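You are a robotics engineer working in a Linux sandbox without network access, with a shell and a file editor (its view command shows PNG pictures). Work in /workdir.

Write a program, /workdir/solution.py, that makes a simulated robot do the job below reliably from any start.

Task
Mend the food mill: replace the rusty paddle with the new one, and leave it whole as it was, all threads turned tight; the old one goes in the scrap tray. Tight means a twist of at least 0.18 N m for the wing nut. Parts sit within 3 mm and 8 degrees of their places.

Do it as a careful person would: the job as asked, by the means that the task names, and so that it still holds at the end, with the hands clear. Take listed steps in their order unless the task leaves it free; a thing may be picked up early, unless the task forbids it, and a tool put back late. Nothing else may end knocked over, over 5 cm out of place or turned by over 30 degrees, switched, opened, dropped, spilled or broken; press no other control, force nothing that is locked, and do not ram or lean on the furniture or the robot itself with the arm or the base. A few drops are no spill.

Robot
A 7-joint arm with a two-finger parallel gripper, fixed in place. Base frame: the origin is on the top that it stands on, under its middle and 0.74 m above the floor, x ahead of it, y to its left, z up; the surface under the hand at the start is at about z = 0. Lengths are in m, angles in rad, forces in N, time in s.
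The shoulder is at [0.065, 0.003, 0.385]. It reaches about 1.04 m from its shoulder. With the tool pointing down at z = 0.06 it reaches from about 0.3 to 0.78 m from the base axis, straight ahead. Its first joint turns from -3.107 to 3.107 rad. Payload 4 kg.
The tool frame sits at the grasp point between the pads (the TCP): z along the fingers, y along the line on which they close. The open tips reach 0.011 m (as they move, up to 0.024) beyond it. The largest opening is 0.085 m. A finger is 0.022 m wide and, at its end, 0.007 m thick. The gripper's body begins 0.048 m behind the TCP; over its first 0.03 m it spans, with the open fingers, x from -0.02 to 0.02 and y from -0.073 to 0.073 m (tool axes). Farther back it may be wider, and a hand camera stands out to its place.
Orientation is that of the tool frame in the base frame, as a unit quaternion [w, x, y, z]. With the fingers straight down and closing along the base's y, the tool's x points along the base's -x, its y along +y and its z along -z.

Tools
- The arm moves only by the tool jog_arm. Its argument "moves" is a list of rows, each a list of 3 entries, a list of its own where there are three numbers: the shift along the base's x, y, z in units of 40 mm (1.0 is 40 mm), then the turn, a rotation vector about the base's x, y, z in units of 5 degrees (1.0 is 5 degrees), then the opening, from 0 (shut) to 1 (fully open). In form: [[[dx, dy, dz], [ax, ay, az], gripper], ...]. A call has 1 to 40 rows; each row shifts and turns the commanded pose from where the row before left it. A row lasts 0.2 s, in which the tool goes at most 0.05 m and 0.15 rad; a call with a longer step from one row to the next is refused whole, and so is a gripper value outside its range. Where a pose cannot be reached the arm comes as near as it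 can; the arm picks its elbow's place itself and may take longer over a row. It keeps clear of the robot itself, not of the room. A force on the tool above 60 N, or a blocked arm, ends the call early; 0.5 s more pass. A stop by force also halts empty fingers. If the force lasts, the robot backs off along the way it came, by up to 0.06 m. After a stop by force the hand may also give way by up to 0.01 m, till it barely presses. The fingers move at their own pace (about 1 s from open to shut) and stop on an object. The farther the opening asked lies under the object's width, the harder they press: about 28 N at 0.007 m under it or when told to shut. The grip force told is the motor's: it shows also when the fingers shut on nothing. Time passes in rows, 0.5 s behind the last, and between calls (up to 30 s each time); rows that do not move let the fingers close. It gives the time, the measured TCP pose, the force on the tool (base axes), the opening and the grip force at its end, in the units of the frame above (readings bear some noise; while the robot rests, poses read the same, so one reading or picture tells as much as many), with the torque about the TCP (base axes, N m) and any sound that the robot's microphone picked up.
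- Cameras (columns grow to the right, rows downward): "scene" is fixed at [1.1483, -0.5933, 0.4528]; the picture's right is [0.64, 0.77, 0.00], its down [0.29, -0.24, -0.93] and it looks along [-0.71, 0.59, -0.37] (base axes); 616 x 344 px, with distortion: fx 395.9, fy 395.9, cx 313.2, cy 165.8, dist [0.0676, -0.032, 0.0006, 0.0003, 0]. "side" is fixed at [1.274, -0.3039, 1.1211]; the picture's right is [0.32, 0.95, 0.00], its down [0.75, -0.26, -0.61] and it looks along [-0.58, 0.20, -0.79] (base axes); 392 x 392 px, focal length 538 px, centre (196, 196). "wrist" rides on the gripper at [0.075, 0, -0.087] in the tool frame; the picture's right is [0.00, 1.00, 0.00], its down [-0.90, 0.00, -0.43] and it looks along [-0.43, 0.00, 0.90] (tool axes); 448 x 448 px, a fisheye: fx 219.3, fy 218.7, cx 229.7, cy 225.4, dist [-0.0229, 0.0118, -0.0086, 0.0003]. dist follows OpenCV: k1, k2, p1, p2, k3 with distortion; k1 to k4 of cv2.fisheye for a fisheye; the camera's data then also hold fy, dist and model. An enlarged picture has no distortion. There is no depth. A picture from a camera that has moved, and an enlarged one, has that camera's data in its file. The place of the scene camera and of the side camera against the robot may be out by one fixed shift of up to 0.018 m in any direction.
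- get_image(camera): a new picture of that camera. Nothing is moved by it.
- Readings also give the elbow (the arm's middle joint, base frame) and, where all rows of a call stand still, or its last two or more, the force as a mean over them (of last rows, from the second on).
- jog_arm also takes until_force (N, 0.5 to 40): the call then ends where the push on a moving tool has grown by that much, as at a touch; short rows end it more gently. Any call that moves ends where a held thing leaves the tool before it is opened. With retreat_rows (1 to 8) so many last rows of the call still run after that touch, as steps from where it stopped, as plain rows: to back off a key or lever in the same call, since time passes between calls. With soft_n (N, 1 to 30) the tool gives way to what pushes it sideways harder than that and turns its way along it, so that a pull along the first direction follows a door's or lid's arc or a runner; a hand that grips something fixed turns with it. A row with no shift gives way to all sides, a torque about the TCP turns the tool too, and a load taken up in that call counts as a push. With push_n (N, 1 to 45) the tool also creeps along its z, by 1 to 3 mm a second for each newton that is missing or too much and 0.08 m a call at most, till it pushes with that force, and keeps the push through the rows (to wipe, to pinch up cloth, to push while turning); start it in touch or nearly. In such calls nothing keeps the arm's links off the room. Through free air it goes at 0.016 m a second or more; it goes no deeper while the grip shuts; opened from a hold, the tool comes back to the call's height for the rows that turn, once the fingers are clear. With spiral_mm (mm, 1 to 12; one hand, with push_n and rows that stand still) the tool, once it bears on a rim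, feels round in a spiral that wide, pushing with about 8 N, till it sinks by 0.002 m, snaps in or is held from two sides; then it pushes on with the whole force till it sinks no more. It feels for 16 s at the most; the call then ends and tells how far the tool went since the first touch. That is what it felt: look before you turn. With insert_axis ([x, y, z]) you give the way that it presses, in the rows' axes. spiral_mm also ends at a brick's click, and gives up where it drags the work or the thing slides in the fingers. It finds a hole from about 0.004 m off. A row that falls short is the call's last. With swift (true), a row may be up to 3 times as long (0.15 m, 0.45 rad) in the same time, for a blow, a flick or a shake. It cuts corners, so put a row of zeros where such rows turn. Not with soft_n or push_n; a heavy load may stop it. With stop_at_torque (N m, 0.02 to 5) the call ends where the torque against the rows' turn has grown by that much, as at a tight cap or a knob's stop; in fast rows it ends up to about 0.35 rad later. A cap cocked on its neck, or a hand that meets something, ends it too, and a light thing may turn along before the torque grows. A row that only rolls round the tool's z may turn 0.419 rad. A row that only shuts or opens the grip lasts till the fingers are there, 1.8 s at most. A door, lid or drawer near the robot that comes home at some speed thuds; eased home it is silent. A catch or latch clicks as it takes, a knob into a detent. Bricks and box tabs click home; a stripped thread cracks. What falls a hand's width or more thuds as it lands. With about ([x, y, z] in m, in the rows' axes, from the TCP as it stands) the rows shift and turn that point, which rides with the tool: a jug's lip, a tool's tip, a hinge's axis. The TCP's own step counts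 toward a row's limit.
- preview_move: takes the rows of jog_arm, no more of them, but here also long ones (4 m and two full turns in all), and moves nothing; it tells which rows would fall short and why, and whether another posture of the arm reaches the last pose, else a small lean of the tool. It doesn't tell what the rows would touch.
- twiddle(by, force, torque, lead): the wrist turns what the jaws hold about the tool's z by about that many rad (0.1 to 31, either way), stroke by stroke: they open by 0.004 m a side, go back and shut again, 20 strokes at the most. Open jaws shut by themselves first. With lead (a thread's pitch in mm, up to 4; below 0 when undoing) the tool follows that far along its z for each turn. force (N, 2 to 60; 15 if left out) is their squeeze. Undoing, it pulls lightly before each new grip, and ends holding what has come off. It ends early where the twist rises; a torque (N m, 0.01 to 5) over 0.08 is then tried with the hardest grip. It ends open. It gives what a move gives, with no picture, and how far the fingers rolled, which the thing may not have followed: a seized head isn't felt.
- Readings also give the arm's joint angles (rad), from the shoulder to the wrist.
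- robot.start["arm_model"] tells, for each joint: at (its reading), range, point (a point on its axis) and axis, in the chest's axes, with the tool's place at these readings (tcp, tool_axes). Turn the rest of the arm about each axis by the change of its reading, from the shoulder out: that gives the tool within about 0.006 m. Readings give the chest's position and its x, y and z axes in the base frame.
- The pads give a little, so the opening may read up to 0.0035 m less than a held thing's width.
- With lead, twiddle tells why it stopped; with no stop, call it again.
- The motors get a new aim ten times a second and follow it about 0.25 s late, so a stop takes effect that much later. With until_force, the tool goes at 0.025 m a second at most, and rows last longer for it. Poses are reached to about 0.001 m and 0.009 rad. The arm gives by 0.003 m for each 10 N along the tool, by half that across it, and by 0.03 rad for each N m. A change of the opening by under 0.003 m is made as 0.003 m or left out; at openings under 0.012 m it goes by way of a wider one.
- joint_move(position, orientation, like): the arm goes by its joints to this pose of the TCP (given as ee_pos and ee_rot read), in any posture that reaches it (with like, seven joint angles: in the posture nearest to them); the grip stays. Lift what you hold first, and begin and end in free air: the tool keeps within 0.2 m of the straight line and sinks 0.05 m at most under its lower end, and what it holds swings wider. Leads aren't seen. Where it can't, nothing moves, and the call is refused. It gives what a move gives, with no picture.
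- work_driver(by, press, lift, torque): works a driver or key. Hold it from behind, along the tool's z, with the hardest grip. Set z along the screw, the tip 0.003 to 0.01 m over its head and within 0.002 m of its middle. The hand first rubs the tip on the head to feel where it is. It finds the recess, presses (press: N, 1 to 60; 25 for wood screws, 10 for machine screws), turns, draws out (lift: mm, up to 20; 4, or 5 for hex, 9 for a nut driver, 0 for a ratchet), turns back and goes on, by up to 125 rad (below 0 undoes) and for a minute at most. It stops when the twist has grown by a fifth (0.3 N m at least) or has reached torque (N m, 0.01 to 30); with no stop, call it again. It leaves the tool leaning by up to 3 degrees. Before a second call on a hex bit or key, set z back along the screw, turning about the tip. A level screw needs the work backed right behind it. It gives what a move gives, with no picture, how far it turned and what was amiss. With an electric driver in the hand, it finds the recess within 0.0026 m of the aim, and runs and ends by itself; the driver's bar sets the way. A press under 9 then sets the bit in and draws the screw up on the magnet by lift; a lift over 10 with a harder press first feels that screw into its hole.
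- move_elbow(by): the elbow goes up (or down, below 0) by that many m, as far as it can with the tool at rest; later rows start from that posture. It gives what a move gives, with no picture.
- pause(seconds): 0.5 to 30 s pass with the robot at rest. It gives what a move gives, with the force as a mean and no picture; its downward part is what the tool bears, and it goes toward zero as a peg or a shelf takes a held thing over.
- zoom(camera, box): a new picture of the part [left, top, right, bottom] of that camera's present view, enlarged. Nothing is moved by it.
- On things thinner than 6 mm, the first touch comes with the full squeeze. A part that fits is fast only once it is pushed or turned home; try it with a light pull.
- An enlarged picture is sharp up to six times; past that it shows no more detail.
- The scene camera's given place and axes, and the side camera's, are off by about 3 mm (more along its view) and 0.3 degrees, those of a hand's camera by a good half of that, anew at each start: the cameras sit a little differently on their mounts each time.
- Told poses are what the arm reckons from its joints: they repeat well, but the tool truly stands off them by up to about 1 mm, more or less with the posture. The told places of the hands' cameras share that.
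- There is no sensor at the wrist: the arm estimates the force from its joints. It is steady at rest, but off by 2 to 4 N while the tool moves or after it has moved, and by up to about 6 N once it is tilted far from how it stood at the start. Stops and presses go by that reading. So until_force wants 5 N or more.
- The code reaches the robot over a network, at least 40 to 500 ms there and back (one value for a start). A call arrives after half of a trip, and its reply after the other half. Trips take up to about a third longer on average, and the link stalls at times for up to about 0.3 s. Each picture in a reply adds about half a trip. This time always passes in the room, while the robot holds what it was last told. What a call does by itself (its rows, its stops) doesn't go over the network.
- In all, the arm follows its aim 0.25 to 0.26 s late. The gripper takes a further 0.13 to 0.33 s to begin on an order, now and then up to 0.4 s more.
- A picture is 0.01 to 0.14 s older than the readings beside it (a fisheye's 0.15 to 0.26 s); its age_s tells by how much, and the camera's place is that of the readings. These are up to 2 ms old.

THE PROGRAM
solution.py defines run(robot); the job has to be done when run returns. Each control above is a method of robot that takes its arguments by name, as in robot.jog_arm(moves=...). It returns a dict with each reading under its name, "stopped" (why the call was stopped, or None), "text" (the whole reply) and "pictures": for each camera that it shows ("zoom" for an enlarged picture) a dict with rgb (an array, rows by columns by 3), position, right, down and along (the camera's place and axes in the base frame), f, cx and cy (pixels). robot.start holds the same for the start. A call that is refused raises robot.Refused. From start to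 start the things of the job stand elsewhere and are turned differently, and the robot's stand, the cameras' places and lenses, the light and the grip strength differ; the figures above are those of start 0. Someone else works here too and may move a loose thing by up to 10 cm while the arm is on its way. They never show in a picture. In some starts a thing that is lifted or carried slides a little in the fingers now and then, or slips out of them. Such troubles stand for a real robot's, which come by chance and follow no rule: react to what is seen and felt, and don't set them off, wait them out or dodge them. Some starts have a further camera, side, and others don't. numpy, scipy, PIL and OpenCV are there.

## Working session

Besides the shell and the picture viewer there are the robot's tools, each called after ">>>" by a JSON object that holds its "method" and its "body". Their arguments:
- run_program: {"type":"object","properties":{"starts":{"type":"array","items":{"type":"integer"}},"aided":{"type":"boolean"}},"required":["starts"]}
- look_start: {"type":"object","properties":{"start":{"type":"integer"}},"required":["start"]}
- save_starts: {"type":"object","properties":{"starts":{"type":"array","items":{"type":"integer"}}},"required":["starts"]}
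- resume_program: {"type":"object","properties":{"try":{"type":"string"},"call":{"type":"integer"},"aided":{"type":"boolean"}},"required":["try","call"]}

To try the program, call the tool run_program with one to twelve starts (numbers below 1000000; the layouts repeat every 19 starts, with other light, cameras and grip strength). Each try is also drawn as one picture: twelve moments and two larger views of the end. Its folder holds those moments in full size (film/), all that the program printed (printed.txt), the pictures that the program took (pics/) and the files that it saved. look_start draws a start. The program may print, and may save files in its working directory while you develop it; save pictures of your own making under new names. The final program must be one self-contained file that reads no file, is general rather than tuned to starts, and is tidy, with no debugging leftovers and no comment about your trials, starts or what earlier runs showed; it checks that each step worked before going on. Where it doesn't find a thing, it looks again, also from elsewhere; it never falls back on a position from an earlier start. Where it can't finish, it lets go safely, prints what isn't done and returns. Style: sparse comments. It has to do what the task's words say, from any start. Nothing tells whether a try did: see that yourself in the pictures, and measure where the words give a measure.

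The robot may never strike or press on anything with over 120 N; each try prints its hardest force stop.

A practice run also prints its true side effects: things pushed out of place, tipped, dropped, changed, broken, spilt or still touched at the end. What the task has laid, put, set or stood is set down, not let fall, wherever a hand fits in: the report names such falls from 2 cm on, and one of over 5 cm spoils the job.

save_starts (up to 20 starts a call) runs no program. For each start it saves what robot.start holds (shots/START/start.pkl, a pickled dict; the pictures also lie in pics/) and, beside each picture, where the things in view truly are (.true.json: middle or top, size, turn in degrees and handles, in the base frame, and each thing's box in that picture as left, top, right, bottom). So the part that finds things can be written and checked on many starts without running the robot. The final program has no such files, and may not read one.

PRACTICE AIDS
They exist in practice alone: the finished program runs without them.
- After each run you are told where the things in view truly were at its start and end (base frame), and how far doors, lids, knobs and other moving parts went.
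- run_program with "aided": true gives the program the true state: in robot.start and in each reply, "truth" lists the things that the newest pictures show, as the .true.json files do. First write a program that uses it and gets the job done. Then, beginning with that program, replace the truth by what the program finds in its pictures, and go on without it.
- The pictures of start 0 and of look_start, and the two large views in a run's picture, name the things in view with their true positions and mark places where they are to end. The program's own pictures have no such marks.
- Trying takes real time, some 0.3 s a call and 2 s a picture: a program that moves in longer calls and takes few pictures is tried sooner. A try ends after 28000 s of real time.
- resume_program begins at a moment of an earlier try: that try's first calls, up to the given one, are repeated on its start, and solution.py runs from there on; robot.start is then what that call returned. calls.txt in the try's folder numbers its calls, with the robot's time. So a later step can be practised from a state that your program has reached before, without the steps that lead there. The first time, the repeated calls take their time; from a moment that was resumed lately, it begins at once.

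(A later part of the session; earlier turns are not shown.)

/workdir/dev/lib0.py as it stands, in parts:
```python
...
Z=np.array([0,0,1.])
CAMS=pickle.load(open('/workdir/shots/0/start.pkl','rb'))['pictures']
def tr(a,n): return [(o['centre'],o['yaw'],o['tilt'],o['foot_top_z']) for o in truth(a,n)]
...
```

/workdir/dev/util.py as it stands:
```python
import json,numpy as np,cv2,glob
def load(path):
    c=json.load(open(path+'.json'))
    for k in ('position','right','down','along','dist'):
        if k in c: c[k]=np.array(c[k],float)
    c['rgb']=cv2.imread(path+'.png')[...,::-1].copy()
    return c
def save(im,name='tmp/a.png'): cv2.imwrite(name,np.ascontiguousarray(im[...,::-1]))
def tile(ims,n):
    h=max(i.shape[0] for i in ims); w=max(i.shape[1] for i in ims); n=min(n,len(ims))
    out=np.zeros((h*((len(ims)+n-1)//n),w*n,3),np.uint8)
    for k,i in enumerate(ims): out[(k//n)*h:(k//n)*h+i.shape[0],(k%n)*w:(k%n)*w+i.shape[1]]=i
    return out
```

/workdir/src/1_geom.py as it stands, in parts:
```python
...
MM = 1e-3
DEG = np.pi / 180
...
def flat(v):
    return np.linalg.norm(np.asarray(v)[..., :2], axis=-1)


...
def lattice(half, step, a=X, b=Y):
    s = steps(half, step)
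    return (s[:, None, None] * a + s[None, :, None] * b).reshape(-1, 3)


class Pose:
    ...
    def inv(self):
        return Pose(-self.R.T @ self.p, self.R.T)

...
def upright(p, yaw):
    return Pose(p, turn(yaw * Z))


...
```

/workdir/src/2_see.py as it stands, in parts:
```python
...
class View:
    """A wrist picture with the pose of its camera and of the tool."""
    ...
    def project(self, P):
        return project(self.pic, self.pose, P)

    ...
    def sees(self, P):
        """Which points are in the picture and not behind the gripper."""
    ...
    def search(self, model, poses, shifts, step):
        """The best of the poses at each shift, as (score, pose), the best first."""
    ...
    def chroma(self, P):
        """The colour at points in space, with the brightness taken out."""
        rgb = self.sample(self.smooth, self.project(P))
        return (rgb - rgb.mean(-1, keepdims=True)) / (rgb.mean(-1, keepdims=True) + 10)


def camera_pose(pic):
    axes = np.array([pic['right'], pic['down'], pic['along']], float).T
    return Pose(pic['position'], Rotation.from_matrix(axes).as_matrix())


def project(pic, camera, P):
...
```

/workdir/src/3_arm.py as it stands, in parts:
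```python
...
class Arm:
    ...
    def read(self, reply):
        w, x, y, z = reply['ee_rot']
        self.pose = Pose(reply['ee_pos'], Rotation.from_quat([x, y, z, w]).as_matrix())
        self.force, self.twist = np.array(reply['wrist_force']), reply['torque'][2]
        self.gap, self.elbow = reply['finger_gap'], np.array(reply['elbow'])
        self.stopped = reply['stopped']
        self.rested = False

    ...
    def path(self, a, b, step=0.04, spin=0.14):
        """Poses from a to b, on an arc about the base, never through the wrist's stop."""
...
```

View /workdir/tmp/a.png

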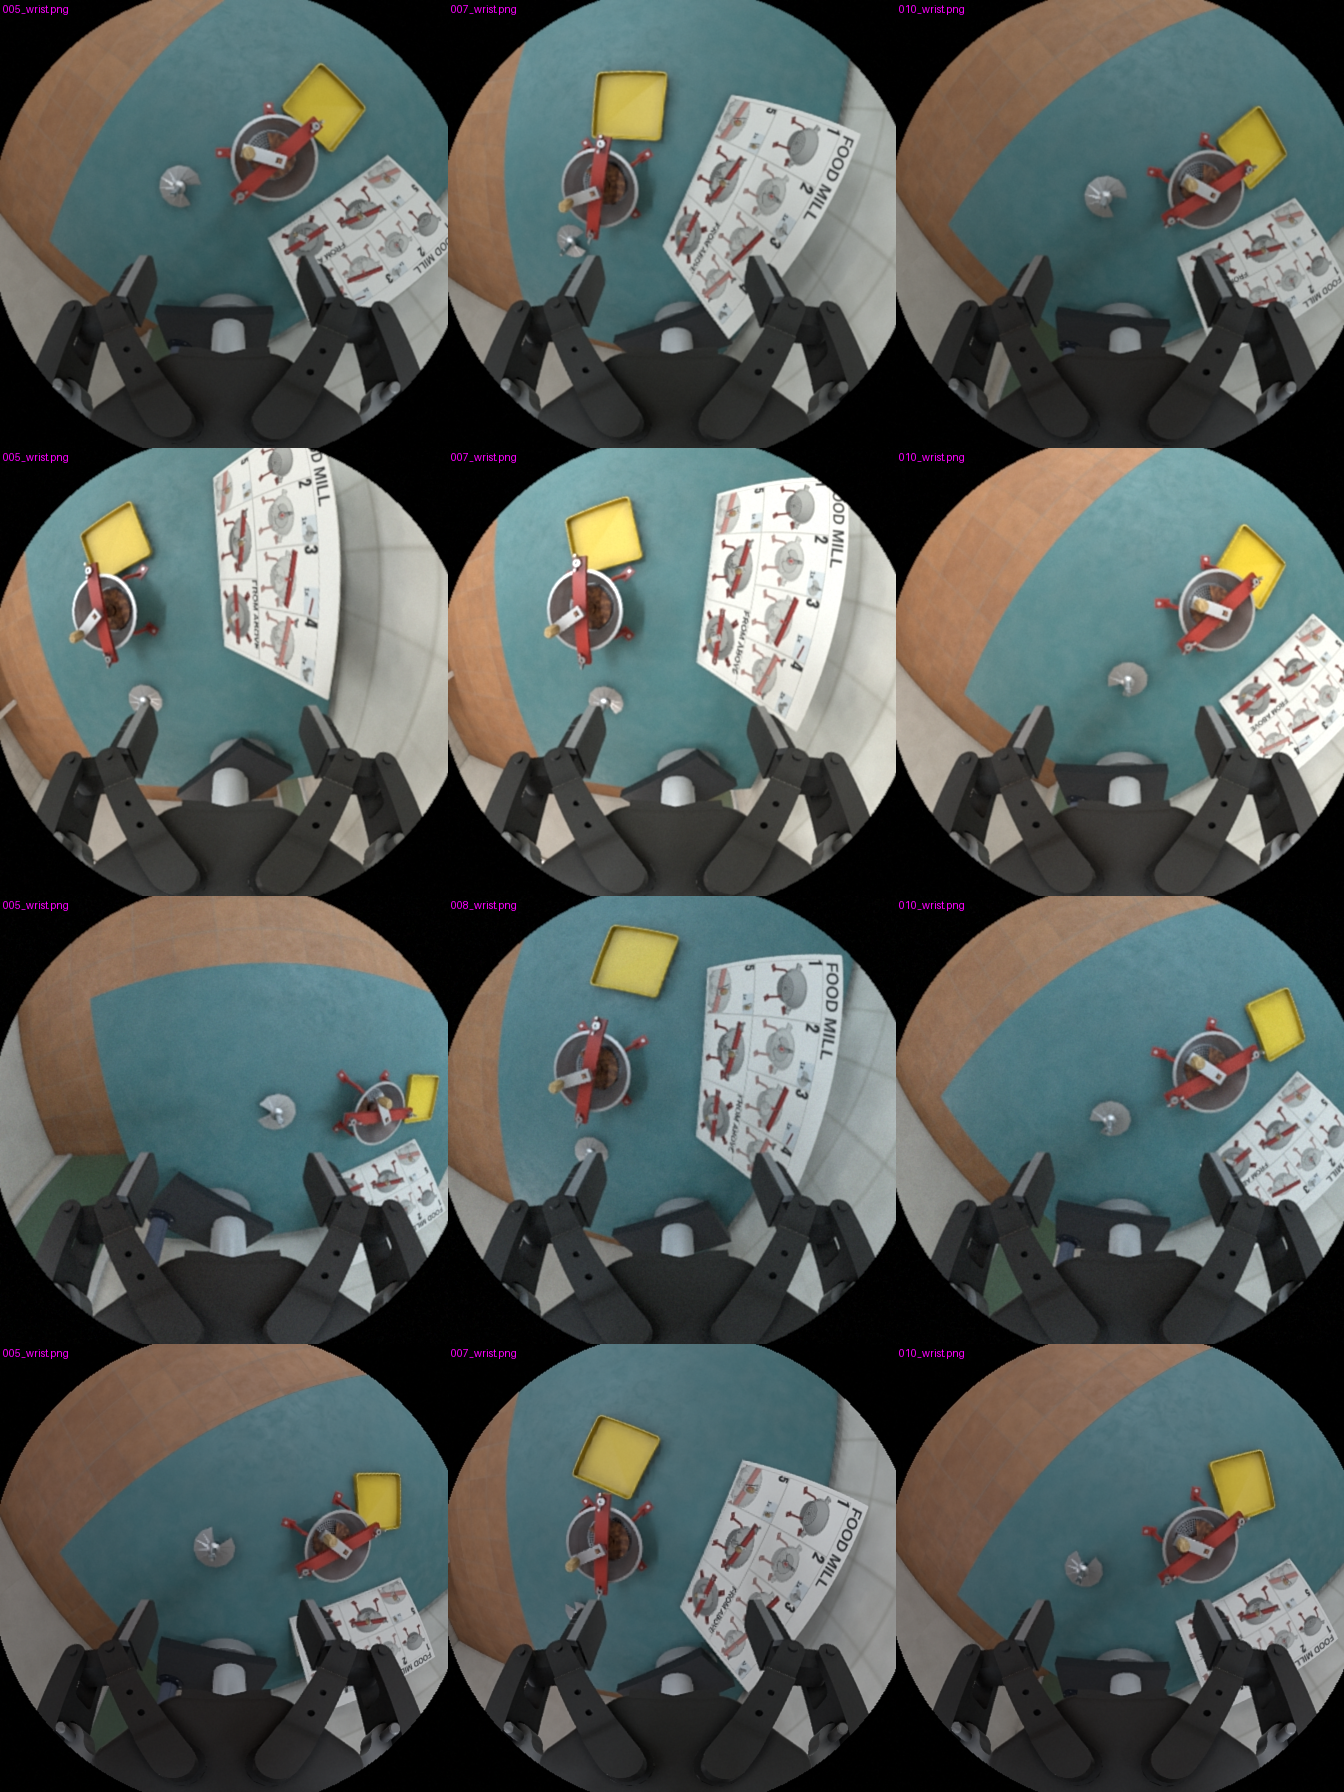

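>>> {"method": "run_program", "body": {"starts": [6,7,8,9,10,11,12,13,14,15,16,17]}}

```text
start 6: the program ran to its end; ended at 50 s after 23 calls; force stops 0; side effects: none; picture: runs/015_start6/film.png
truly, at the start (base frame, m): new paddle middle [0.638, 0.012, 0.042], turned -129.0 degrees; red bridge middle [0.643, -0.205, 0.103], turned 135.0 degrees; mill crank middle [0.651, -0.176, 0.135], turned 75.0 degrees; wing nut middle [0.713, -0.274, 0.118], turned 135.0 degrees; wing nut middle [0.574, -0.136, 0.118], turned 135.0 degrees; rusty paddle middle [0.643, -0.205, 0.086], turned 75.0 degrees; scrap top [0.782, -0.332, 0.004], turned 149.0 degrees
truly, at the end (base frame, m): new paddle middle [0.638, 0.012, 0.042], turned -129.0 degrees; red bridge middle [0.643, -0.205, 0.103], turned 135.0 degrees; mill crank middle [0.651, -0.176, 0.135], turned 75.0 degrees; wing nut middle [0.713, -0.274, 0.118], turned 135.0 degrees; wing nut middle [0.574, -0.136, 0.118], turned 135.0 degrees; rusty paddle middle [0.643, -0.205, 0.086], turned 75.0 degrees; scrap top [0.782, -0.332, 0.004], turned 149.0 degrees; scrap tray middle [0.782, -0.332, 0.011], turned 149.0 degrees; leaflet middle [0.467, -0.547, 0.133], turned 132.0 degrees
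[(np.float64(1.32), array([ 0.6431, -0.1981,  0.    ]), np.float64(135.0))]
0.77 [ 6.437e+02 -2.038e+02 -4.000e-01] 135.11
0.8 [ 643.8 -205.1   -0.8] 135.18
0.72 [ 643.6 -203.7   -0.9] 135.08
0.75 [ 642.6 -204.9   -0.8] 135.11
cal [ 0.5   0.27 -0.79  0.    0.05  0.  ] [ 643.4 -204.6    0. ] 135.15 [np.float64(0.76), np.float64(0.8), np.float64(0.71), np.float64(0.75)]
nut 0.59 [-0.02  0.06  0.  ] 150.5
nut 0.86 [-0.28 -0.05  0.01] 135.1

start 7: the program ran to its end; ended at 47 s after 23 calls; force stops 0; side effects: none; picture: runs/015_start7/film.png
truly, at the start (base frame, m): new paddle middle [0.548, 0.09, 0.042], turned 6.0 degrees; red bridge middle [0.573, -0.205, 0.103], turned 135.0 degrees; mill crank middle [0.58, -0.176, 0.135], turned 75.0 degrees; wing nut middle [0.642, -0.274, 0.118], turned 135.0 degrees; wing nut middle [0.503, -0.136, 0.118], turned 135.0 degrees; rusty paddle middle [0.573, -0.205, 0.086], turned 75.0 degrees; scrap top [0.757, -0.389, 0.004], turned 135.0 degrees; leaflet middle [0.391, -0.443, 0.133], turned 153.0 degrees
truly, at the end (base frame, m): new paddle middle [0.548, 0.09, 0.042], turned 6.0 degrees; red bridge middle [0.573, -0.205, 0.103], turned 135.0 degrees; mill crank middle [0.58, -0.176, 0.135], turned 75.0 degrees; wing nut middle [0.642, -0.274, 0.118], turned 135.0 degrees; wing nut middle [0.503, -0.136, 0.118], turned 135.0 degrees; rusty paddle middle [0.573, -0.205, 0.086], turned 75.0 degrees; scrap top [0.757, -0.389, 0.004], turned 135.0 degrees; leaflet middle [0.391, -0.443, 0.133], turned 153.0 degrees; scrap tray middle [0.757, -0.389, 0.011], turned 135.0 degrees
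[(np.float64(1.53), array([ 0.5744, -0.2004,  0.    ]), np.float64(135.0))]
0.77 [ 574.6 -205.     2.5] 135.02
0.76 [ 573.6 -206.7    2.6] 135.0
0.73 [ 574.6 -204.8    2.8] 135.03
0.75 [ 572.4 -204.4    2.9] 134.95
cal [ 1.29 -0.15  2.81  0.03 -0.07 -0.04] [ 573.5 -205.3    0. ] 135.0 [np.float64(0.77), np.float64(0.75), np.float64(0.73), np.float64(0.75)]
nut 0.6 [-0.16 -0.01  0.  ] 150.2
nut 0.91 [-0.34 -0.07  0.01] 135.1

start 8: the program ran to its end; ended at 39 s after 23 calls; force stops 0; side effects: none; picture: runs/015_start8/film.png
truly, at the start (base frame, m): new paddle middle [0.542, -0.02, 0.042], turned 68.0 degrees; red bridge middle [0.502, -0.205, 0.103], turned 135.0 degrees; mill crank middle [0.51, -0.176, 0.135], turned 75.0 degrees; wing nut middle [0.571, -0.274, 0.118], turned 135.0 degrees; wing nut middle [0.433, -0.136, 0.118], turned 135.0 degrees; rusty paddle middle [0.502, -0.205, 0.086], turned 75.0 degrees; scrap top [0.686, -0.389, 0.004], turned 135.0 degrees; leaflet middle [0.287, -0.378, 0.133], turned 153.0 degrees
truly, at the end (base frame, m): new paddle middle [0.542, -0.02, 0.042], turned 68.0 degrees; red bridge middle [0.502, -0.205, 0.103], turned 135.0 degrees; mill crank middle [0.51, -0.176, 0.135], turned 75.0 degrees; wing nut middle [0.571, -0.274, 0.118], turned 135.0 degrees; wing nut middle [0.433, -0.136, 0.118], turned 135.0 degrees; rusty paddle middle [0.502, -0.205, 0.086], turned 75.0 degrees; scrap top [0.686, -0.389, 0.004], turned 135.0 degrees; leaflet middle [0.287, -0.378, 0.133], turned 153.0 degrees; scrap tray middle [0.686, -0.389, 0.011], turned 135.0 degrees
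[(np.float64(1.28), array([ 0.5015, -0.2115,  0.    ]), np.float64(135.0))]
0.83 [ 5.038e+02 -2.054e+02 -3.000e-01] 135.09
0.84 [ 5.012e+02 -2.064e+02 -1.000e-01] 135.17
0.78 [ 503.6 -205.5   -0. ] 135.06
0.83 [ 5.016e+02 -2.039e+02  2.000e-01] 135.1
cal [-0.19  0.79  0.56 -0.11  0.13  0.04] [ 502.1 -205.2    0. ] 135.13 [np.float64(0.82), np.float64(0.84), np.float64(0.78), np.float64(0.83)]
nut 0.96 [0.28 0.37 0.  ] 135.2
nut 0.65 [-0.16 -0.19  0.  ] 149.3

start 9: the program ran to its end; ended at 53 s after 23 calls; force stops 0; side effects: none; picture: runs/015_start9/film.png
truly, at the start (base frame, m): new paddle middle [0.455, 0.083, 0.042], turned -153.0 degrees; red bridge middle [0.537, -0.099, 0.103], turned 135.0 degrees; mill crank middle [0.545, -0.07, 0.135], turned 75.0 degrees; wing nut middle [0.607, -0.168, 0.118], turned 135.0 degrees; wing nut middle [0.468, -0.03, 0.118], turned 135.0 degrees; rusty paddle middle [0.537, -0.099, 0.086], turned 75.0 degrees; scrap top [0.721, -0.283, 0.004], turned 135.0 degrees
truly, at the end (base frame, m): new paddle middle [0.455, 0.083, 0.042], turned -153.0 degrees; red bridge middle [0.537, -0.099, 0.103], turned 135.0 degrees; mill crank middle [0.545, -0.07, 0.135], turned 75.0 degrees; wing nut middle [0.607, -0.168, 0.118], turned 135.0 degrees; wing nut middle [0.468, -0.03, 0.118], turned 135.0 degrees; rusty paddle middle [0.537, -0.099, 0.086], turned 75.0 degrees; scrap top [0.721, -0.283, 0.004], turned 135.0 degrees; leaflet middle [0.4, -0.404, 0.133], turned 145.0 degrees; scrap tray middle [0.721, -0.283, 0.011], turned 135.0 degrees
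[(np.float64(1.45), array([ 0.5386, -0.0973,  0.    ]), np.float64(135.0)), (np.float64(0.92), array([ 0.3886, -0.2673,  0.    ]), np.float64(129.0))]
0.82 [538.8 -97.6   2.5] 134.9
0.83 [ 538.8 -100.5    2.2] 134.91
0.79 [538.9 -97.8   2.2] 134.89
0.84 [536.2 -99.    2.5] 134.92
cal [ 1.16 -0.47  2.39  0.01  0.07  0.03] [537.9 -99.1   0. ] 134.91 [np.float64(0.82), np.float64(0.83), np.float64(0.78), np.float64(0.83)]
nut 0.95 [-0.34 -0.06  0.01] 134.9
nut 0.63 [0.1  0.29 0.  ] 150.3

start 10: the program ran to its end; ended at 41 s after 23 calls; force stops 0; side effects: none; picture: runs/015_start10/film.png
truly, at the start (base frame, m): new paddle middle [0.662, 0.485, 0.042], turned 48.0 degrees; red bridge middle [0.467, 0.382, 0.103], turned 45.0 degrees; mill crank middle [0.495, 0.374, 0.135], turned -15.0 degrees; wing nut middle [0.397, 0.312, 0.118], turned 45.0 degrees; wing nut middle [0.536, 0.451, 0.118], turned 45.0 degrees; rusty paddle middle [0.467, 0.382, 0.086], turned -15.0 degrees; scrap top [0.375, 0.228, 0.004], turned 125.0 degrees; scrap tray middle [0.375, 0.228, 0.011], turned 125.0 degrees
truly, at the end (base frame, m): new paddle middle [0.662, 0.485, 0.042], turned 48.0 degrees; red bridge middle [0.467, 0.382, 0.103], turned 45.0 degrees; mill crank middle [0.495, 0.374, 0.135], turned -15.0 degrees; wing nut middle [0.397, 0.312, 0.118], turned 45.0 degrees; wing nut middle [0.536, 0.451, 0.118], turned 45.0 degrees; rusty paddle middle [0.467, 0.382, 0.086], turned -15.0 degrees; scrap top [0.375, 0.228, 0.004], turned 125.0 degrees; scrap tray middle [0.375, 0.228, 0.011], turned 125.0 degrees; leaflet middle [0.35, 0.634, 0.133], turned 34.0 degrees
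[(np.float64(1.37), array([0.4679, 0.3873, 0.    ]), np.float64(45.00000000000001))]
0.89 [466.4 383.2  -0.7] 45.04
0.81 [468.  380.5  -0.6] 45.03
0.89 [466.4 383.3  -0.7] 45.02
0.83 [464.8 380.5  -0.6] 45.07
cal [ 1.49  1.21 -0.01 -0.04 -0.04 -0.01] [466.4 381.5   0. ] 45.03 [np.float64(0.88), np.float64(0.79), np.float64(0.89), np.float64(0.84)]
nut 0.96 [ 0.11 -0.29 -0.  ] 45.1
nut 0.62 [ 0.09 -0.23  0.  ] 60.4

start 11: the program ran to its end; ended at 37 s after 23 calls; force stops 0; side effects: none; picture: runs/015_start11/film.png
truly, at the start (base frame, m): new paddle middle [0.248, -0.282, 0.042], turned 180.0 degrees; red bridge middle [0.21, -0.45, 0.103], turned 90.0 degrees; mill crank middle [0.236, -0.435, 0.135], turned 30.0 degrees; wing nut middle [0.21, -0.548, 0.118], turned 90.0 degrees; wing nut middle [0.21, -0.352, 0.118], turned 90.0 degrees; rusty paddle middle [0.21, -0.45, 0.086], turned 30.0 degrees; scrap top [0.238, -0.619, 0.004], turned 128.0 degrees; leaflet middle [-0.061, -0.448, 0.133], turned 92.0 degrees
truly, at the end (base frame, m): new paddle middle [0.248, -0.282, 0.042], turned 180.0 degrees; red bridge middle [0.21, -0.45, 0.103], turned 90.0 degrees; mill crank middle [0.236, -0.435, 0.135], turned 30.0 degrees; wing nut middle [0.21, -0.548, 0.118], turned 90.0 degrees; wing nut middle [0.21, -0.352, 0.118], turned 90.0 degrees; rusty paddle middle [0.21, -0.45, 0.086], turned 30.0 degrees; scrap top [0.238, -0.619, 0.004], turned 128.0 degrees; leaflet middle [-0.061, -0.448, 0.133], turned 92.0 degrees; scrap tray middle [0.238, -0.619, 0.011], turned 128.0 degrees
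[(np.float64(1.18), array([ 0.208 , -0.4473,  0.    ]), np.float64(89.99999999999999))]
0.83 [ 2.112e+02 -4.499e+02  3.000e-01] 90.12
0.85 [ 2.099e+02 -4.495e+02  2.000e-01] 90.14
0.8 [ 2.113e+02 -4.497e+02  1.000e-01] 90.08
0.84 [ 2.112e+02 -4.483e+02  3.000e-01] 90.12
cal [ 0.42  0.82  0.6   0.03 -0.02 -0.1 ] [ 210.8 -449.1    0. ] 90.19 [np.float64(0.83), np.float64(0.83), np.float64(0.78), np.float64(0.83)]
nut 0.96 [-0.09  0.2   0.  ] 90.2
nut 0.95 [-0.27  0.28  0.  ] 90.2

start 12: the program ran to its end; ended at 42 s after 23 calls; force stops 0; side effects: none; picture: runs/015_start12/film.png
truly, at the start (base frame, m): new paddle middle [0.284, 0.264, 0.042], turned 103.0 degrees; red bridge middle [0.6, 0.26, 0.103], turned 180.0 degrees; mill crank middle [0.585, 0.285, 0.135], turned 120.0 degrees; wing nut middle [0.698, 0.26, 0.118], turned 180.0 degrees; wing nut middle [0.502, 0.26, 0.118], turned 180.0 degrees; rusty paddle middle [0.6, 0.26, 0.086], turned 120.0 degrees; scrap top [0.78, 0.214, 0.004], turned -133.0 degrees; leaflet middle [0.643, -0.044, 0.133], turned 172.0 degrees
truly, at the end (base frame, m): new paddle middle [0.284, 0.264, 0.042], turned 103.0 degrees; red bridge middle [0.6, 0.26, 0.103], turned 180.0 degrees; mill crank middle [0.585, 0.285, 0.135], turned 120.0 degrees; wing nut middle [0.698, 0.26, 0.118], turned 180.0 degrees; wing nut middle [0.502, 0.26, 0.118], turned 180.0 degrees; rusty paddle middle [0.6, 0.26, 0.086], turned 120.0 degrees; scrap top [0.78, 0.214, 0.004], turned -133.0 degrees; scrap tray middle [0.78, 0.214, 0.011], turned -133.0 degrees; leaflet middle [0.643, -0.044, 0.133], turned 172.0 degrees
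[(np.float64(1.36), array([0.5985, 0.2644, 0.    ]), np.float64(0.0))]
0.81 [598.8 260.3  -1.1] -0.17
0.83 [601.3 260.7  -1. ] -0.1
0.76 [598.9 259.9  -1. ] -0.22
0.82 [600.9 258.2  -1.3] -0.18
cal [-0.08 -0.53 -1.56  0.01  0.21  0.07] [600.4 259.7   0. ] -0.15 [np.float64(0.8), np.float64(0.83), np.float64(0.75), np.float64(0.82)]
nut 0.93 [0.12 0.01 0.01] -0.1
nut 0.93 [ 0.2  -0.4   0.01] -0.1

start 13: the program crashed; ended at 2 s after 2 calls; force stops 0; side effects: none; picture: runs/015_start13/film.png
truly, at the start (base frame, m): new paddle middle [0.038, 0.823, 0.042], turned 167.0 degrees; red bridge middle [0.16, 0.6, 0.103], turned 90.0 degrees; mill crank middle [0.185, 0.615, 0.135], turned 30.0 degrees; wing nut middle [0.16, 0.502, 0.118], turned 90.0 degrees; wing nut middle [0.16, 0.698, 0.118], turned 90.0 degrees; rusty paddle middle [0.16, 0.6, 0.086], turned 30.0 degrees; scrap top [0.195, 0.41, 0.004], turned -133.0 degrees; leaflet middle [-0.129, 0.49, 0.133], turned 102.0 degrees; scrap tray middle [0.195, 0.41, 0.011], turned -133.0 degrees
truly, at the end (base frame, m): new paddle middle [0.038, 0.823, 0.042], turned 167.0 degrees; red bridge middle [0.16, 0.6, 0.103], turned 90.0 degrees; mill crank middle [0.185, 0.615, 0.135], turned 30.0 degrees; wing nut middle [0.16, 0.502, 0.118], turned 90.0 degrees; wing nut middle [0.16, 0.698, 0.118], turned 90.0 degrees; rusty paddle middle [0.16, 0.6, 0.086], turned 30.0 degrees; scrap top [0.195, 0.41, 0.004], turned -133.0 degrees; leaflet middle [-0.129, 0.49, 0.133], turned 102.0 degrees
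Traceback (most recent call last):
  File "solution.py", line 545, in run
    arm.unfold(0.42)
    ~~~~~~~~~~^^^^^^
  File "solution.py", line 514, in unfold
    self.read(self.robot.joint_move(position=goal.p.tolist(), orientation=[w, x, y, z],
              ~~~~~~~~~~~~~~~~~~~~~^^^^^^^^^^^^^^^^^^^^^^^^^^^^^^^^^^^^^^^^^^^^^^^^^^^^
Refused: it found no way there; nothing moved

start 14: the program ran to its end; ended at 42 s after 23 calls; force stops 0; side effects: none; picture: runs/015_start14/film.png
truly, at the start (base frame, m): new paddle middle [0.403, 0.159, 0.042], turned -35.0 degrees; red bridge middle [0.537, -0.099, 0.103], turned 135.0 degrees; mill crank middle [0.545, -0.07, 0.135], turned 75.0 degrees; wing nut middle [0.607, -0.168, 0.118], turned 135.0 degrees; wing nut middle [0.468, -0.03, 0.118], turned 135.0 degrees; rusty paddle middle [0.537, -0.099, 0.086], turned 75.0 degrees; scrap top [0.636, -0.194, 0.004], turned -180.0 degrees; scrap tray middle [0.636, -0.194, 0.011], turned -180.0 degrees
truly, at the end (base frame, m): new paddle middle [0.403, 0.159, 0.042], turned -35.0 degrees; red bridge middle [0.537, -0.099, 0.103], turned 135.0 degrees; mill crank middle [0.545, -0.07, 0.135], turned 75.0 degrees; wing nut middle [0.607, -0.168, 0.118], turned 135.0 degrees; wing nut middle [0.468, -0.03, 0.118], turned 135.0 degrees; rusty paddle middle [0.537, -0.099, 0.086], turned 75.0 degrees; scrap top [0.636, -0.194, 0.004], turned -180.0 degrees; scrap tray middle [0.636, -0.194, 0.011], turned -180.0 degrees; leaflet middle [0.375, -0.4, 0.133], turned 131.0 degrees
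[(np.float64(1.37), array([ 0.5368, -0.0959,  0.    ]), np.float64(135.0))]
0.79 [535.6 -98.5   3.5] 135.17
0.83 [536.2 -98.    3.1] 135.1
0.76 [536.2 -98.3   3.2] 135.12
0.83 [536.5 -98.7   3.4] 135.13
cal [ 0.46 -0.45  2.87  0.27 -0.12 -0.08] [536.4 -98.4   0. ] 135.17 [np.float64(0.78), np.float64(0.8), np.float64(0.74), np.float64(0.79)]
nut 0.93 [0.18 0.25 0.01] 135.2
nut 0.92 [ 0.04 -0.51  0.01] 135.2

start 15: the program ran to its end; ended at 40 s after 23 calls; force stops 0; side effects: none; picture: runs/015_start15/film.png
truly, at the start (base frame, m): new paddle middle [0.476, 0.134, 0.042], turned 127.0 degrees; red bridge middle [0.537, -0.099, 0.103], turned 135.0 degrees; mill crank middle [0.545, -0.07, 0.135], turned 75.0 degrees; wing nut middle [0.607, -0.168, 0.118], turned 135.0 degrees; wing nut middle [0.468, -0.03, 0.118], turned 135.0 degrees; rusty paddle middle [0.537, -0.099, 0.086], turned 75.0 degrees; scrap top [0.682, -0.217, 0.004], turned -58.0 degrees; leaflet middle [0.358, -0.23, 0.133], turned 137.0 degrees
truly, at the end (base frame, m): new paddle middle [0.476, 0.134, 0.042], turned 127.0 degrees; red bridge middle [0.537, -0.099, 0.103], turned 135.0 degrees; mill crank middle [0.545, -0.07, 0.135], turned 75.0 degrees; wing nut middle [0.607, -0.168, 0.118], turned 135.0 degrees; wing nut middle [0.468, -0.03, 0.118], turned 135.0 degrees; rusty paddle middle [0.537, -0.099, 0.086], turned 75.0 degrees; scrap top [0.682, -0.217, 0.004], turned -58.0 degrees; leaflet middle [0.358, -0.23, 0.133], turned 137.0 degrees; scrap tray middle [0.682, -0.217, 0.011], turned -58.0 degrees
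[(np.float64(1.38), array([ 0.5406, -0.1045,  0.    ]), np.float64(135.0))]
0.74 [540.4 -99.2   1.3] 135.09
0.8 [ 536.6 -100.     1.4] 135.1
0.68 [540.4 -98.9   1.1] 135.02
0.75 [537.6 -96.5   1.4] 135.07
cal [ 0.35  1.3   2.08 -0.03 -0.07 -0.08] [538.2 -98.5   0. ] 135.14 [np.float64(0.74), np.float64(0.79), np.float64(0.67), np.float64(0.73)]
nut 0.9 [0.27 0.4  0.01] 135.2
nut 0.9 [-0.44  0.36  0.01] 135.2

start 16: the program crashed; ended at 1 s after 2 calls; force stops 0; side effects: none; picture: runs/015_start16/film.png
truly, at the start (base frame, m): new paddle middle [0.325, 0.528, 0.042], turned -24.0 degrees; red bridge middle [0.45, 0.31, 0.103], turned 180.0 degrees; mill crank middle [0.435, 0.336, 0.135], turned 120.0 degrees; wing nut middle [0.548, 0.31, 0.118], turned 180.0 degrees; wing nut middle [0.352, 0.31, 0.118], turned 180.0 degrees; rusty paddle middle [0.45, 0.31, 0.086], turned 120.0 degrees; scrap top [0.71, 0.31, 0.004], turned 180.0 degrees
truly, at the end (base frame, m): new paddle middle [0.325, 0.528, 0.042], turned -24.0 degrees; red bridge middle [0.45, 0.31, 0.103], turned 180.0 degrees; mill crank middle [0.435, 0.336, 0.135], turned 120.0 degrees; wing nut middle [0.548, 0.31, 0.118], turned 180.0 degrees; wing nut middle [0.352, 0.31, 0.118], turned 180.0 degrees; rusty paddle middle [0.45, 0.31, 0.086], turned 120.0 degrees; scrap top [0.71, 0.31, 0.004], turned 180.0 degrees
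Traceback (most recent call last):
  File "solution.py", line 545, in run
    arm.unfold(0.42)
    ~~~~~~~~~~^^^^^^
  File "solution.py", line 514, in unfold
    self.read(self.robot.joint_move(position=goal.p.tolist(), orientation=[w, x, y, z],
              ~~~~~~~~~~~~~~~~~~~~~^^^^^^^^^^^^^^^^^^^^^^^^^^^^^^^^^^^^^^^^^^^^^^^^^^^^
Refused: it found no way there; nothing moved

start 17: the program ran to its end; ended at 46 s after 23 calls; force stops 0; side effects: none; picture: runs/015_start17/film.png
truly, at the start (base frame, m): new paddle middle [0.416, 0.049, 0.042], turned -151.0 degrees; red bridge middle [0.537, -0.24, 0.103], turned 135.0 degrees; mill crank middle [0.545, -0.212, 0.135], turned 75.0 degrees; wing nut middle [0.607, -0.31, 0.118], turned 135.0 degrees; wing nut middle [0.468, -0.171, 0.118], turned 135.0 degrees; rusty paddle middle [0.537, -0.24, 0.086], turned 75.0 degrees; scrap top [0.721, -0.424, 0.004], turned 135.0 degrees
truly, at the end (base frame, m): new paddle middle [0.416, 0.049, 0.042], turned -151.0 degrees; red bridge middle [0.537, -0.24, 0.103], turned 135.0 degrees; mill crank middle [0.545, -0.212, 0.135], turned 75.0 degrees; wing nut middle [0.607, -0.31, 0.118], turned 135.0 degrees; wing nut middle [0.468, -0.171, 0.118], turned 135.0 degrees; rusty paddle middle [0.537, -0.24, 0.086], turned 75.0 degrees; scrap top [0.721, -0.424, 0.004], turned 135.0 degrees; leaflet middle [0.402, -0.482, 0.133], turned 142.0 degrees; scrap tray middle [0.721, -0.424, 0.011], turned 135.0 degrees
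[(np.float64(1.34), array([ 0.545 , -0.2474,  0.    ]), np.float64(135.0))]
0.79 [ 538.5 -240.8    2.1] 135.13
0.82 [ 538.  -241.6    2.8] 135.15
0.76 [ 538.5 -240.8    2.7] 135.11
0.78 [ 537.3 -239.9    2.7] 135.12
cal [ 0.7  -1.08  2.67 -0.1  -0.07  0.07] [ 537.8 -240.7    0. ] 135.01 [np.float64(0.77), np.float64(0.78), np.float64(0.75), np.float64(0.76)]
nut 0.59 [-0.05 -0.05  0.  ] 150.1
nut 0.61 [-0.04  0.09  0.  ] 150.3
```

```bash
cd /workdir; python -c "
import pickle,numpy as np
np.set_printoptions(precision=2,suppress=True,linewidth=200)
for s in range(19):
    d=pickle.load(open(f'shots/{s}/start.pkl','rb'))
    w,x,y,z=d['ee_rot']
    from scipy.spatial.transform import Rotation as R
    M=R.from_quat([x,y,z,w]).as_matrix()
    print(s,np.array(d['ee_pos']),round(np.degrees(np.arctan2(M[1,0],M[0,0]))),np.array(d['joint angles']),np.array(d['elbow']),np.array(d['chest position']), d['chest axes'][0])
print(d['arm_model'])
"; cat runs/015_start13/calls.txt
```

```text
0 [ 0.42 -0.01  0.4 ] 180 [ 2.07 -0.7   1.37  1.76  0.69  1.55  2.37] [ 0.2  -0.23  0.71] [ 0.   -0.    0.38] [1.0, 0.0, 0.0]
1 [ 0.32 -0.33  0.37] 180 [-0.85  0.29  0.05  1.61 -0.02  1.23 -2.23] [ 0.14 -0.1   0.79] [-0.   -0.    0.38] [1.0, 0.0, 0.0]
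2 [0.48 0.34 0.32] 180 [ 0.59  0.6  -0.16  1.3   0.09  1.25  2.4 ] [0.26 0.13 0.73] [0.   0.   0.38] [1.0, 0.0, 0.0]
3 [0.43 0.1  0.41] 180 [-0.57  0.38 -1.17  1.61  0.36  1.39  2.5 ] [ 0.18 -0.09  0.78] [0.   0.   0.38] [1.0, 0.0, 0.0]
4 [0.45 0.15 0.34] 180 [-0.21  0.44 -0.82  1.67  0.35  1.19  2.45] [ 0.23 -0.04  0.77] [0.   0.   0.38] [1.0, -0.0002, 0.0]
5 [ 0.42 -0.31  0.39] 180 [-0.5   0.41  0.34  1.38 -0.14  1.36 -2.3 ] [ 0.21 -0.09  0.77] [-0.   -0.    0.38] [1.0, 0.0, 0.0]
6 [0.51 0.19 0.32] -180 [-0.03  0.59 -0.71  1.47  0.4   1.23  2.42] [ 0.29 -0.01  0.74] [-0.   -0.    0.38] [1.0, 0.0, 0.0]
7 [ 0.44 -0.33  0.34] 180 [-0.61  0.5   0.18  1.42 -0.09  1.23 -2.35] [ 0.22 -0.12  0.75] [-0.   -0.    0.38] [1.0, 0.0, 0.0]
8 [ 0.2  -0.45  0.31] 180 [-1.22  0.47  0.09  1.55 -0.04  1.12 -1.82] [ 0.12 -0.18  0.76] [0.   0.   0.38] [1.0, 0.0, 0.0]
9 [0.44 0.15 0.37] 180 [-0.18  0.35 -0.74  1.64  0.24  1.25  2.53] [ 0.2  -0.03  0.78] [-0.    0.    0.38] [1.0, 0.0, 0.0]
10 [0.47 0.25 0.37] 180 [ 0.22  0.49 -0.51  1.41  0.24  1.3   2.4 ] [0.25 0.04 0.76] [0.   0.   0.38] [1.0, -0.0002, 0.0]
11 [-0.07 -0.45  0.33] -180 [-1.81  0.45  0.07  1.53 -0.04  1.16 -1.25] [ 0.01 -0.18  0.76] [ 0.   -0.    0.38] [1.0, 0.0004, 0.0]
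12 [0.51 0.03 0.36] 180 [-0.51  0.55 -0.94  1.51  0.45  1.31  2.66] [ 0.24 -0.11  0.75] [-0.    0.    0.38] [1.0, -0.0004, 0.0]
13 [-0.05  0.46  0.34] 180 [ 1.71  0.44 -0.13  1.51  0.06  1.2   1.29] [0.04 0.18 0.77] [0.   0.   0.38] [1.0, 0.0004, 0.0]
14 [0.54 0.09 0.31] 180 [-0.38  0.7  -0.98  1.5   0.59  1.26  2.47] [ 0.3  -0.11  0.71] [ 0.   -0.    0.38] [1.0, 0.0, 0.0]
15 [ 0.44 -0.32  0.4 ] -180 [-0.54  0.46  0.28  1.3  -0.13  1.4  -2.32] [ 0.22 -0.1   0.76] [ 0.   -0.    0.38] [1.0, 0.0, 0.0]
16 [0.07 0.45 0.37] 180 [ 1.48  0.38 -0.09  1.5   0.04  1.26  1.56] [0.08 0.15 0.78] [-0.   -0.    0.38] [1.0, -0.0004, 0.0]
17 [ 0.46 -0.    0.41] 180 [ 2.23 -0.84  1.33  1.61  0.82  1.72  2.29] [ 0.26 -0.24  0.67] [-0.    0.    0.38] [1.0, 0.0, 0.0]
18 [0.12 0.44 0.36] 180 [ 1.34  0.37 -0.12  1.54  0.05  1.24  1.67] [0.1  0.15 0.78] [0.   0.   0.38] [1.0, -0.0002, 0.0]
{'at': [1.3439, 0.3721, -0.12043, 1.53502, 0.0466, 1.23936, 1.67045], 'range': [[-3.05433, 3.05433], [-2.19911, 2.19911], [-3.05433, 3.05433], [0.03491, 2.53073], [-3.05433, 3.05433], [-2.04204, 2.04204], [-3.05433, 3.05433]], 'point': [[0.06, 0.0, -0.1283], [0.0652, -0.0012, 0.0], [0.0887, 0.0719, 0.196], [0.0995, 0.1471, 0.3923], [0.1128, 0.3438, 0.3243], [0.1226, 0.4434, 0.2897], [0.1224, 0.4431, 0.1222]], 'axis': [[0.0, 0.0, 1.0], [-0.9744, 0.225, 0.0], [-0.0818, -0.3542, -0.9316], [-0.9925, 0.1144, 0.0436], [-0.094, -0.9402, 0.3274], [-0.9951, 0.0994, -0.0004], [-0.0002, 0.0021, 1.0]], 'slides': [False, False, False, False, False, False, False], 'tcp': [0.1225, 0.4428, -0.0198], 'tool_axes': [[-1.0, -0.0001, -0.0002], [-0.0001, 1.0, -0.0021], [0.0002, -0.0021, -1.0]]}
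1 1.7 s jog_arm
```

```bash
cd /workdir; ls -t dev; cat runs/012_start0/solution.py | sed -n '/^def run/,$p' | head -120; echo ======; cat runs/013_start0/solution.py | sed -n '/^def run/,$p' | head -120
```

```text
core.py
util.py
t7.py
lib0.py
t6.py
t5.py
t4.py
t3.py
t2.py
t1.py
mont.py
def run(robot):
    a=Arm(robot)
    N=C-0.098*U
    a.go(N+0.1335*Z,down(D(-45)),G(0.046))
    for k in range(15):
        rows=[] if k==0 else [(-0.004*Z,O,0),(O,O,G(0.046))]+[(O,-np.pi/8*Z,G(0.046))]*8+[(0.0004*Z,O,G(0.046))]
        rows+=[(O,O,0)]+[(O,np.pi/8*Z,0)]*8
        a.grip=0; a.jog(rows); z0=a.p[2]; f0=a.st['wrist_force'][2]
        a.rel([0,0,0.004],step=0.004); print(k,a.st['clock'],z0,round(a.p[2]-z0,4),round(a.st['wrist_force'][2]-f0,1),a.st['finger_gap'],a.st['joint angles'],a.st['elbow'][2])
        if a.p[2]-z0>0.003 and a.st['wrist_force'][2]-f0>-4: break
    a.rel([0,0,0.02],step=0.01); a.show('up')
    a.zoom_at(N+0.13*Z,40); print(tr(a,'wing nut'))
    a.take(robot.move_elbow(by=0.3)); a.sync(); print(a.st['clock'],a.st['joint angles'],a.st['elbow'])
    a.go(N+0.2*Z); Q=np.array([0.5,0.25,0])
    a.go(Q+0.2*Z); a.go(Q+0.04*Z); a.go(Q+0.015*Z,until_force=5); a.show('touch')
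    a.go(grip=G(0.046)); a.go(Q+0.2*Z)
    goy(a,C+0.2*Z,D(-45),G(0.055)); a.zoom_at(C+0.108*Z,37); a.zoom_at(C-0.098*U+0.108*Z,37)
    a.go(C+0.122*Z,step=0.02); a.go(grip=0); a.show('grip')
    for k in range(3): a.rel([0,0,0.008],step=0.004); a.show('up')
    a.rel([0,0,0.02]); a.zoom_at(a.p-0.02*Z-0.05*U,110); a.zoom_at(C+0.11*Z,29,'scene'); print(tr(a,'red bridge'),tr(a,'rusty paddle'))
    Q=np.array([0.38,0.27,0])
    a.go(C+0.22*Z); a.go(Q+0.22*Z,down(D(45))); a.go(Q+0.035*Z); a.go(Q+0.01*Z,until_force=5); a.show('touch')
    a.go(grip=G(0.055)); a.go(Q+0.1*Z); a.zoom_at(Q+0.01*Z,37);a.zoom_at(Q+0.01*Z+0.098*dirv(D(45)),37); a.go(Q+0.22*Z)
    a.go(C+0.2*Z,down(D(-15)),G(0.04)); a.zoom_at(C+0.08*Z,80); a.go(C+0.125*Z,step=0.02); a.go(grip=0); a.show('grip')
    for k in range(3): a.rel([0,0,0.008],step=0.004); a.show('up')
    a.rel([0,0,0.08]); a.zoom_at(a.p-0.05*Z,90); a.zoom_at(a.p-0.05*Z,29,'scene'); print(tr(a,'rusty paddle'))
    Q=np.array([0.675,-0.25,0])
    a.go(Q+0.23*Z); a.go(Q+0.1*Z); a.go(Q+0.07*Z,until_force=5); a.show('touch')
    a.go(grip=G(0.04)); a.go(Q+0.22*Z)
    a.go(C+0.2*Z); a.zoom_at(C+0.05*Z,37); a.zoom_at(C+0.08*Z,90); a.zoom_at(C+0.05*Z,33,'side')
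======
def run(robot):
    a=Arm(robot); a.grip=1
    for y in (-45,45,135): top(a,C+0.098*Z,D(y),0.2,[125])
    K=np.array([0.621,0.085,0.012]); top(a,K,D(-15),0.16,[66])
    N=np.array([0.55,0.2,0.01]); top(a,N,D(-66),0.15,[37]); a.go(N+0.05*Z-0.03*dirv(D(24)),down(D(24)));a.zoom_at(N,37); a.go(N+0.04*Z+0.05*dirv(D(24)));a.zoom_at(N,37); a.go(N+0.1*Z)
    B=np.array([0.381,0.271,0.01]); top(a,B,D(45),0.2,[120,37])
    top(a,B+0.098*dirv(D(45)),D(45),0.15,[37]);top(a,B-0.098*dirv(D(45)),D(45),0.15,[37])
    P=np.array([0.462,0.11,0]); a.go(a.p+0.1*Z); top(a,P+0.01*Z,D(-30),0.22,[60,37]); a.zoom_at(P+0.042*Z,28,'scene')
    a.go(P+0.14*Z,grip=G(0.04)); a.zoom_at(P+0.04*Z,70); a.go(P+0.09*Z);settle(a,P+0.09*Z); a.go(a.cp-0.008*Z); a.go(grip=0); a.show('grip'); a.zoom_at(P+0.04*Z,90)
    a.rel([0,0,0.14]); a.go(C+0.23*Z,down(D(50))); a.go(C+0.23*Z,down(D(135))); a.go(C+0.145*Z); settle(a,C+0.145*Z); a.zoom_at(a.p-0.04*Z,90)
    a.go(a.cp-0.03*Z,step=0.002,until_force=6); a.show('touch'); a.go(grip=G(0.04)); a.rel([0,0,0.06]); top(a,C+0.128*Z,D(135),0.14,[70,37]); print(tr(a,'new paddle'))
    a.go(B+0.2*Z,down(D(45)),G(0.055)); a.go(B+0.03*Z); settle(a,B+0.03*Z); a.go(a.cp*[1,1,0]+0.025*Z); a.go(grip=0); a.show('grip'); a.zoom_at(a.p-0.02*Z+0.05*dirv(D(45)),110)
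    a.rel([0,0,0.18]); a.go(C+0.2*Z,down(D(-45))); a.go(C+0.16*Z); settle(a,C+0.16*Z); a.zoom_at(a.p-0.02*Z-0.05*U,110)
    a.go(a.cp-0.045*Z,step=0.002,until_force=6); a.show('touch'); print(tr(a,'red bridge')); a.zoom_at(C+0.11*Z,29,'scene'); print(tr(a,'red bridge'),tr(a,'new paddle'))
    a.go(grip=G(0.055)); a.rel([0,0,0.08]); a.zoom_at(C+0.11*Z,29,'scene'); print(tr(a,'red bridge'),tr(a,'new paddle'))
    K=np.array([0.621,0.085,0])-0.0055*dirv(D(75))
    goy(a,K+0.2*Z,D(255),G(0.05)); a.go(K+0.035*Z); settle(a,K+0.035*Z); a.go(a.cp*[1,1,0]+0.026*Z); a.go(grip=0); a.show('grip'); a.zoom_at(a.p-0.014*Z,66)
    P=C+0.024*dirv(D(75)); a.rel([0,0,0.18]); a.go(P+0.2*Z); a.go(P+0.16*Z); settle(a,P+0.16*Z); a.zoom_at(a.p-0.014*Z,66)
    a.go(a.cp-0.035*Z,step=0.002,until_force=6); a.show('touch'); a.go(grip=G(0.05)); a.rel([0,0,0.08]);a.zoom_at(C+0.11*Z,29,'scene'); print(tr(a,'mill crank'),tr(a,'new paddle'))
```

```bash
cd /workdir; cat > dev/off.py <<'E'
import sys,glob,pickle,re,json
sys.path.insert(0,'/workdir/dev')
from util import *
src=''.join(open(f'/workdir/src/{n}.py').read() for n in ('1_geom','2_see','3_arm'))
import os
if os.path.exists('/workdir/src/4_job.py'): src+=open('/workdir/src/4_job.py').read()
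exec(compile(src,'sol','exec'))
_st=pickle.load(open('/workdir/shots/0/start.pkl','rb'))
_w,_x,_y,_z=_st['ee_rot']
MOUNT=Pose(_st['ee_pos'],Rotation.from_quat([_x,_y,_z,_w]).as_matrix()).inv()@camera_pose(_st['pictures']['wrist'])
def view(path,err=None,gap=0.085):
    return View(load(path.replace('.png','')),MOUNT,np.zeros(6) if err is None else err,gap)
def draw(v,items,scale=1):
    im=cv2.resize(v.rgb.astype(np.uint8),None,fx=scale,fy=scale,interpolation=cv2.INTER_CUBIC)
    for m,p in items:
        P=p@m.pts
        for (u,w),s in zip(v.project(P),v.sees(P)):
            cv2.circle(im,(int((u+.5)*scale-.5),int((w+.5)*scale-.5)),1,(0,255,0) if s else (255,0,255),-1)
    return im
def survey(s):
    d=glob.glob(f'/workdir/runs/01[45]_start{s}')[0]
    t=open(d+'/printed.txt').read()
    m=re.search(r'cal \[(.*?)\] \[(.*?)\] (\S+)',t)
    err=np.array(m.group(1).split(),float)*np.repeat([MM,DEG],3)
    mill=upright(np.array(m.group(2).split(),float)*MM,float(m.group(3))*DEG)
    return d,err,mill
E
cat > tmp/m.py <<'E'
import sys; sys.path.insert(0,'dev')
from off import *
ims=[]
for s in (0,1,4,5,6,10,11,12,15):
    d,err,mill=survey(s)
    vs=[view(f,err) for f in sorted(glob.glob(d+'/pics/*wrist.png'))[1:]]
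    cells=mill.p+lattice(0.6,0.005)
    n=int(np.sqrt(len(cells)))
    bare=np.zeros(len(cells),bool); dist=np.full(len(cells),9.)
    for v in vs:
        seen=v.sees(cells); c=v.chroma(cells)
        r=flat(cells-mill.p)
        col=np.median(c[seen&(r>0.13)&(r<0.22)],0)
        e=np.linalg.norm(c-col,axis=1)/np.linalg.norm(col)
        dist=np.minimum(dist,np.where(seen,e,9))
    print(s,col.round(2))
    im=(dist.reshape(n,n)[::-1,::-1]*200).clip(0,255).astype(np.uint8)
    im=np.dstack([im]*3); im[...,1][dist.reshape(n,n)[::-1,::-1]<0.45]+=60
    c=(int(n/2+mill.p[1]/.005),int(n/2+(mill.p[0]-.06)/.005))
    for r in (.36,.66): cv2.circle(im,c,int(r/.005),(255,0,0),1)
    ims.append(cv2.resize(im,None,fx=1.7,fy=1.7))
save(tile(ims,3))
E
python tmp/m.py
```

```text
0 [-0.21  0.1   0.12]
1 [-0.2   0.1   0.11]
4 [-0.15  0.09  0.07]
5 [-0.21  0.09  0.13]
6 [-0.17  0.1   0.08]
10 [-0.15  0.09  0.06]
11 [-0.15  0.08  0.08]
12 [-0.17  0.1   0.08]
15 [-0.16  0.1   0.06]
```

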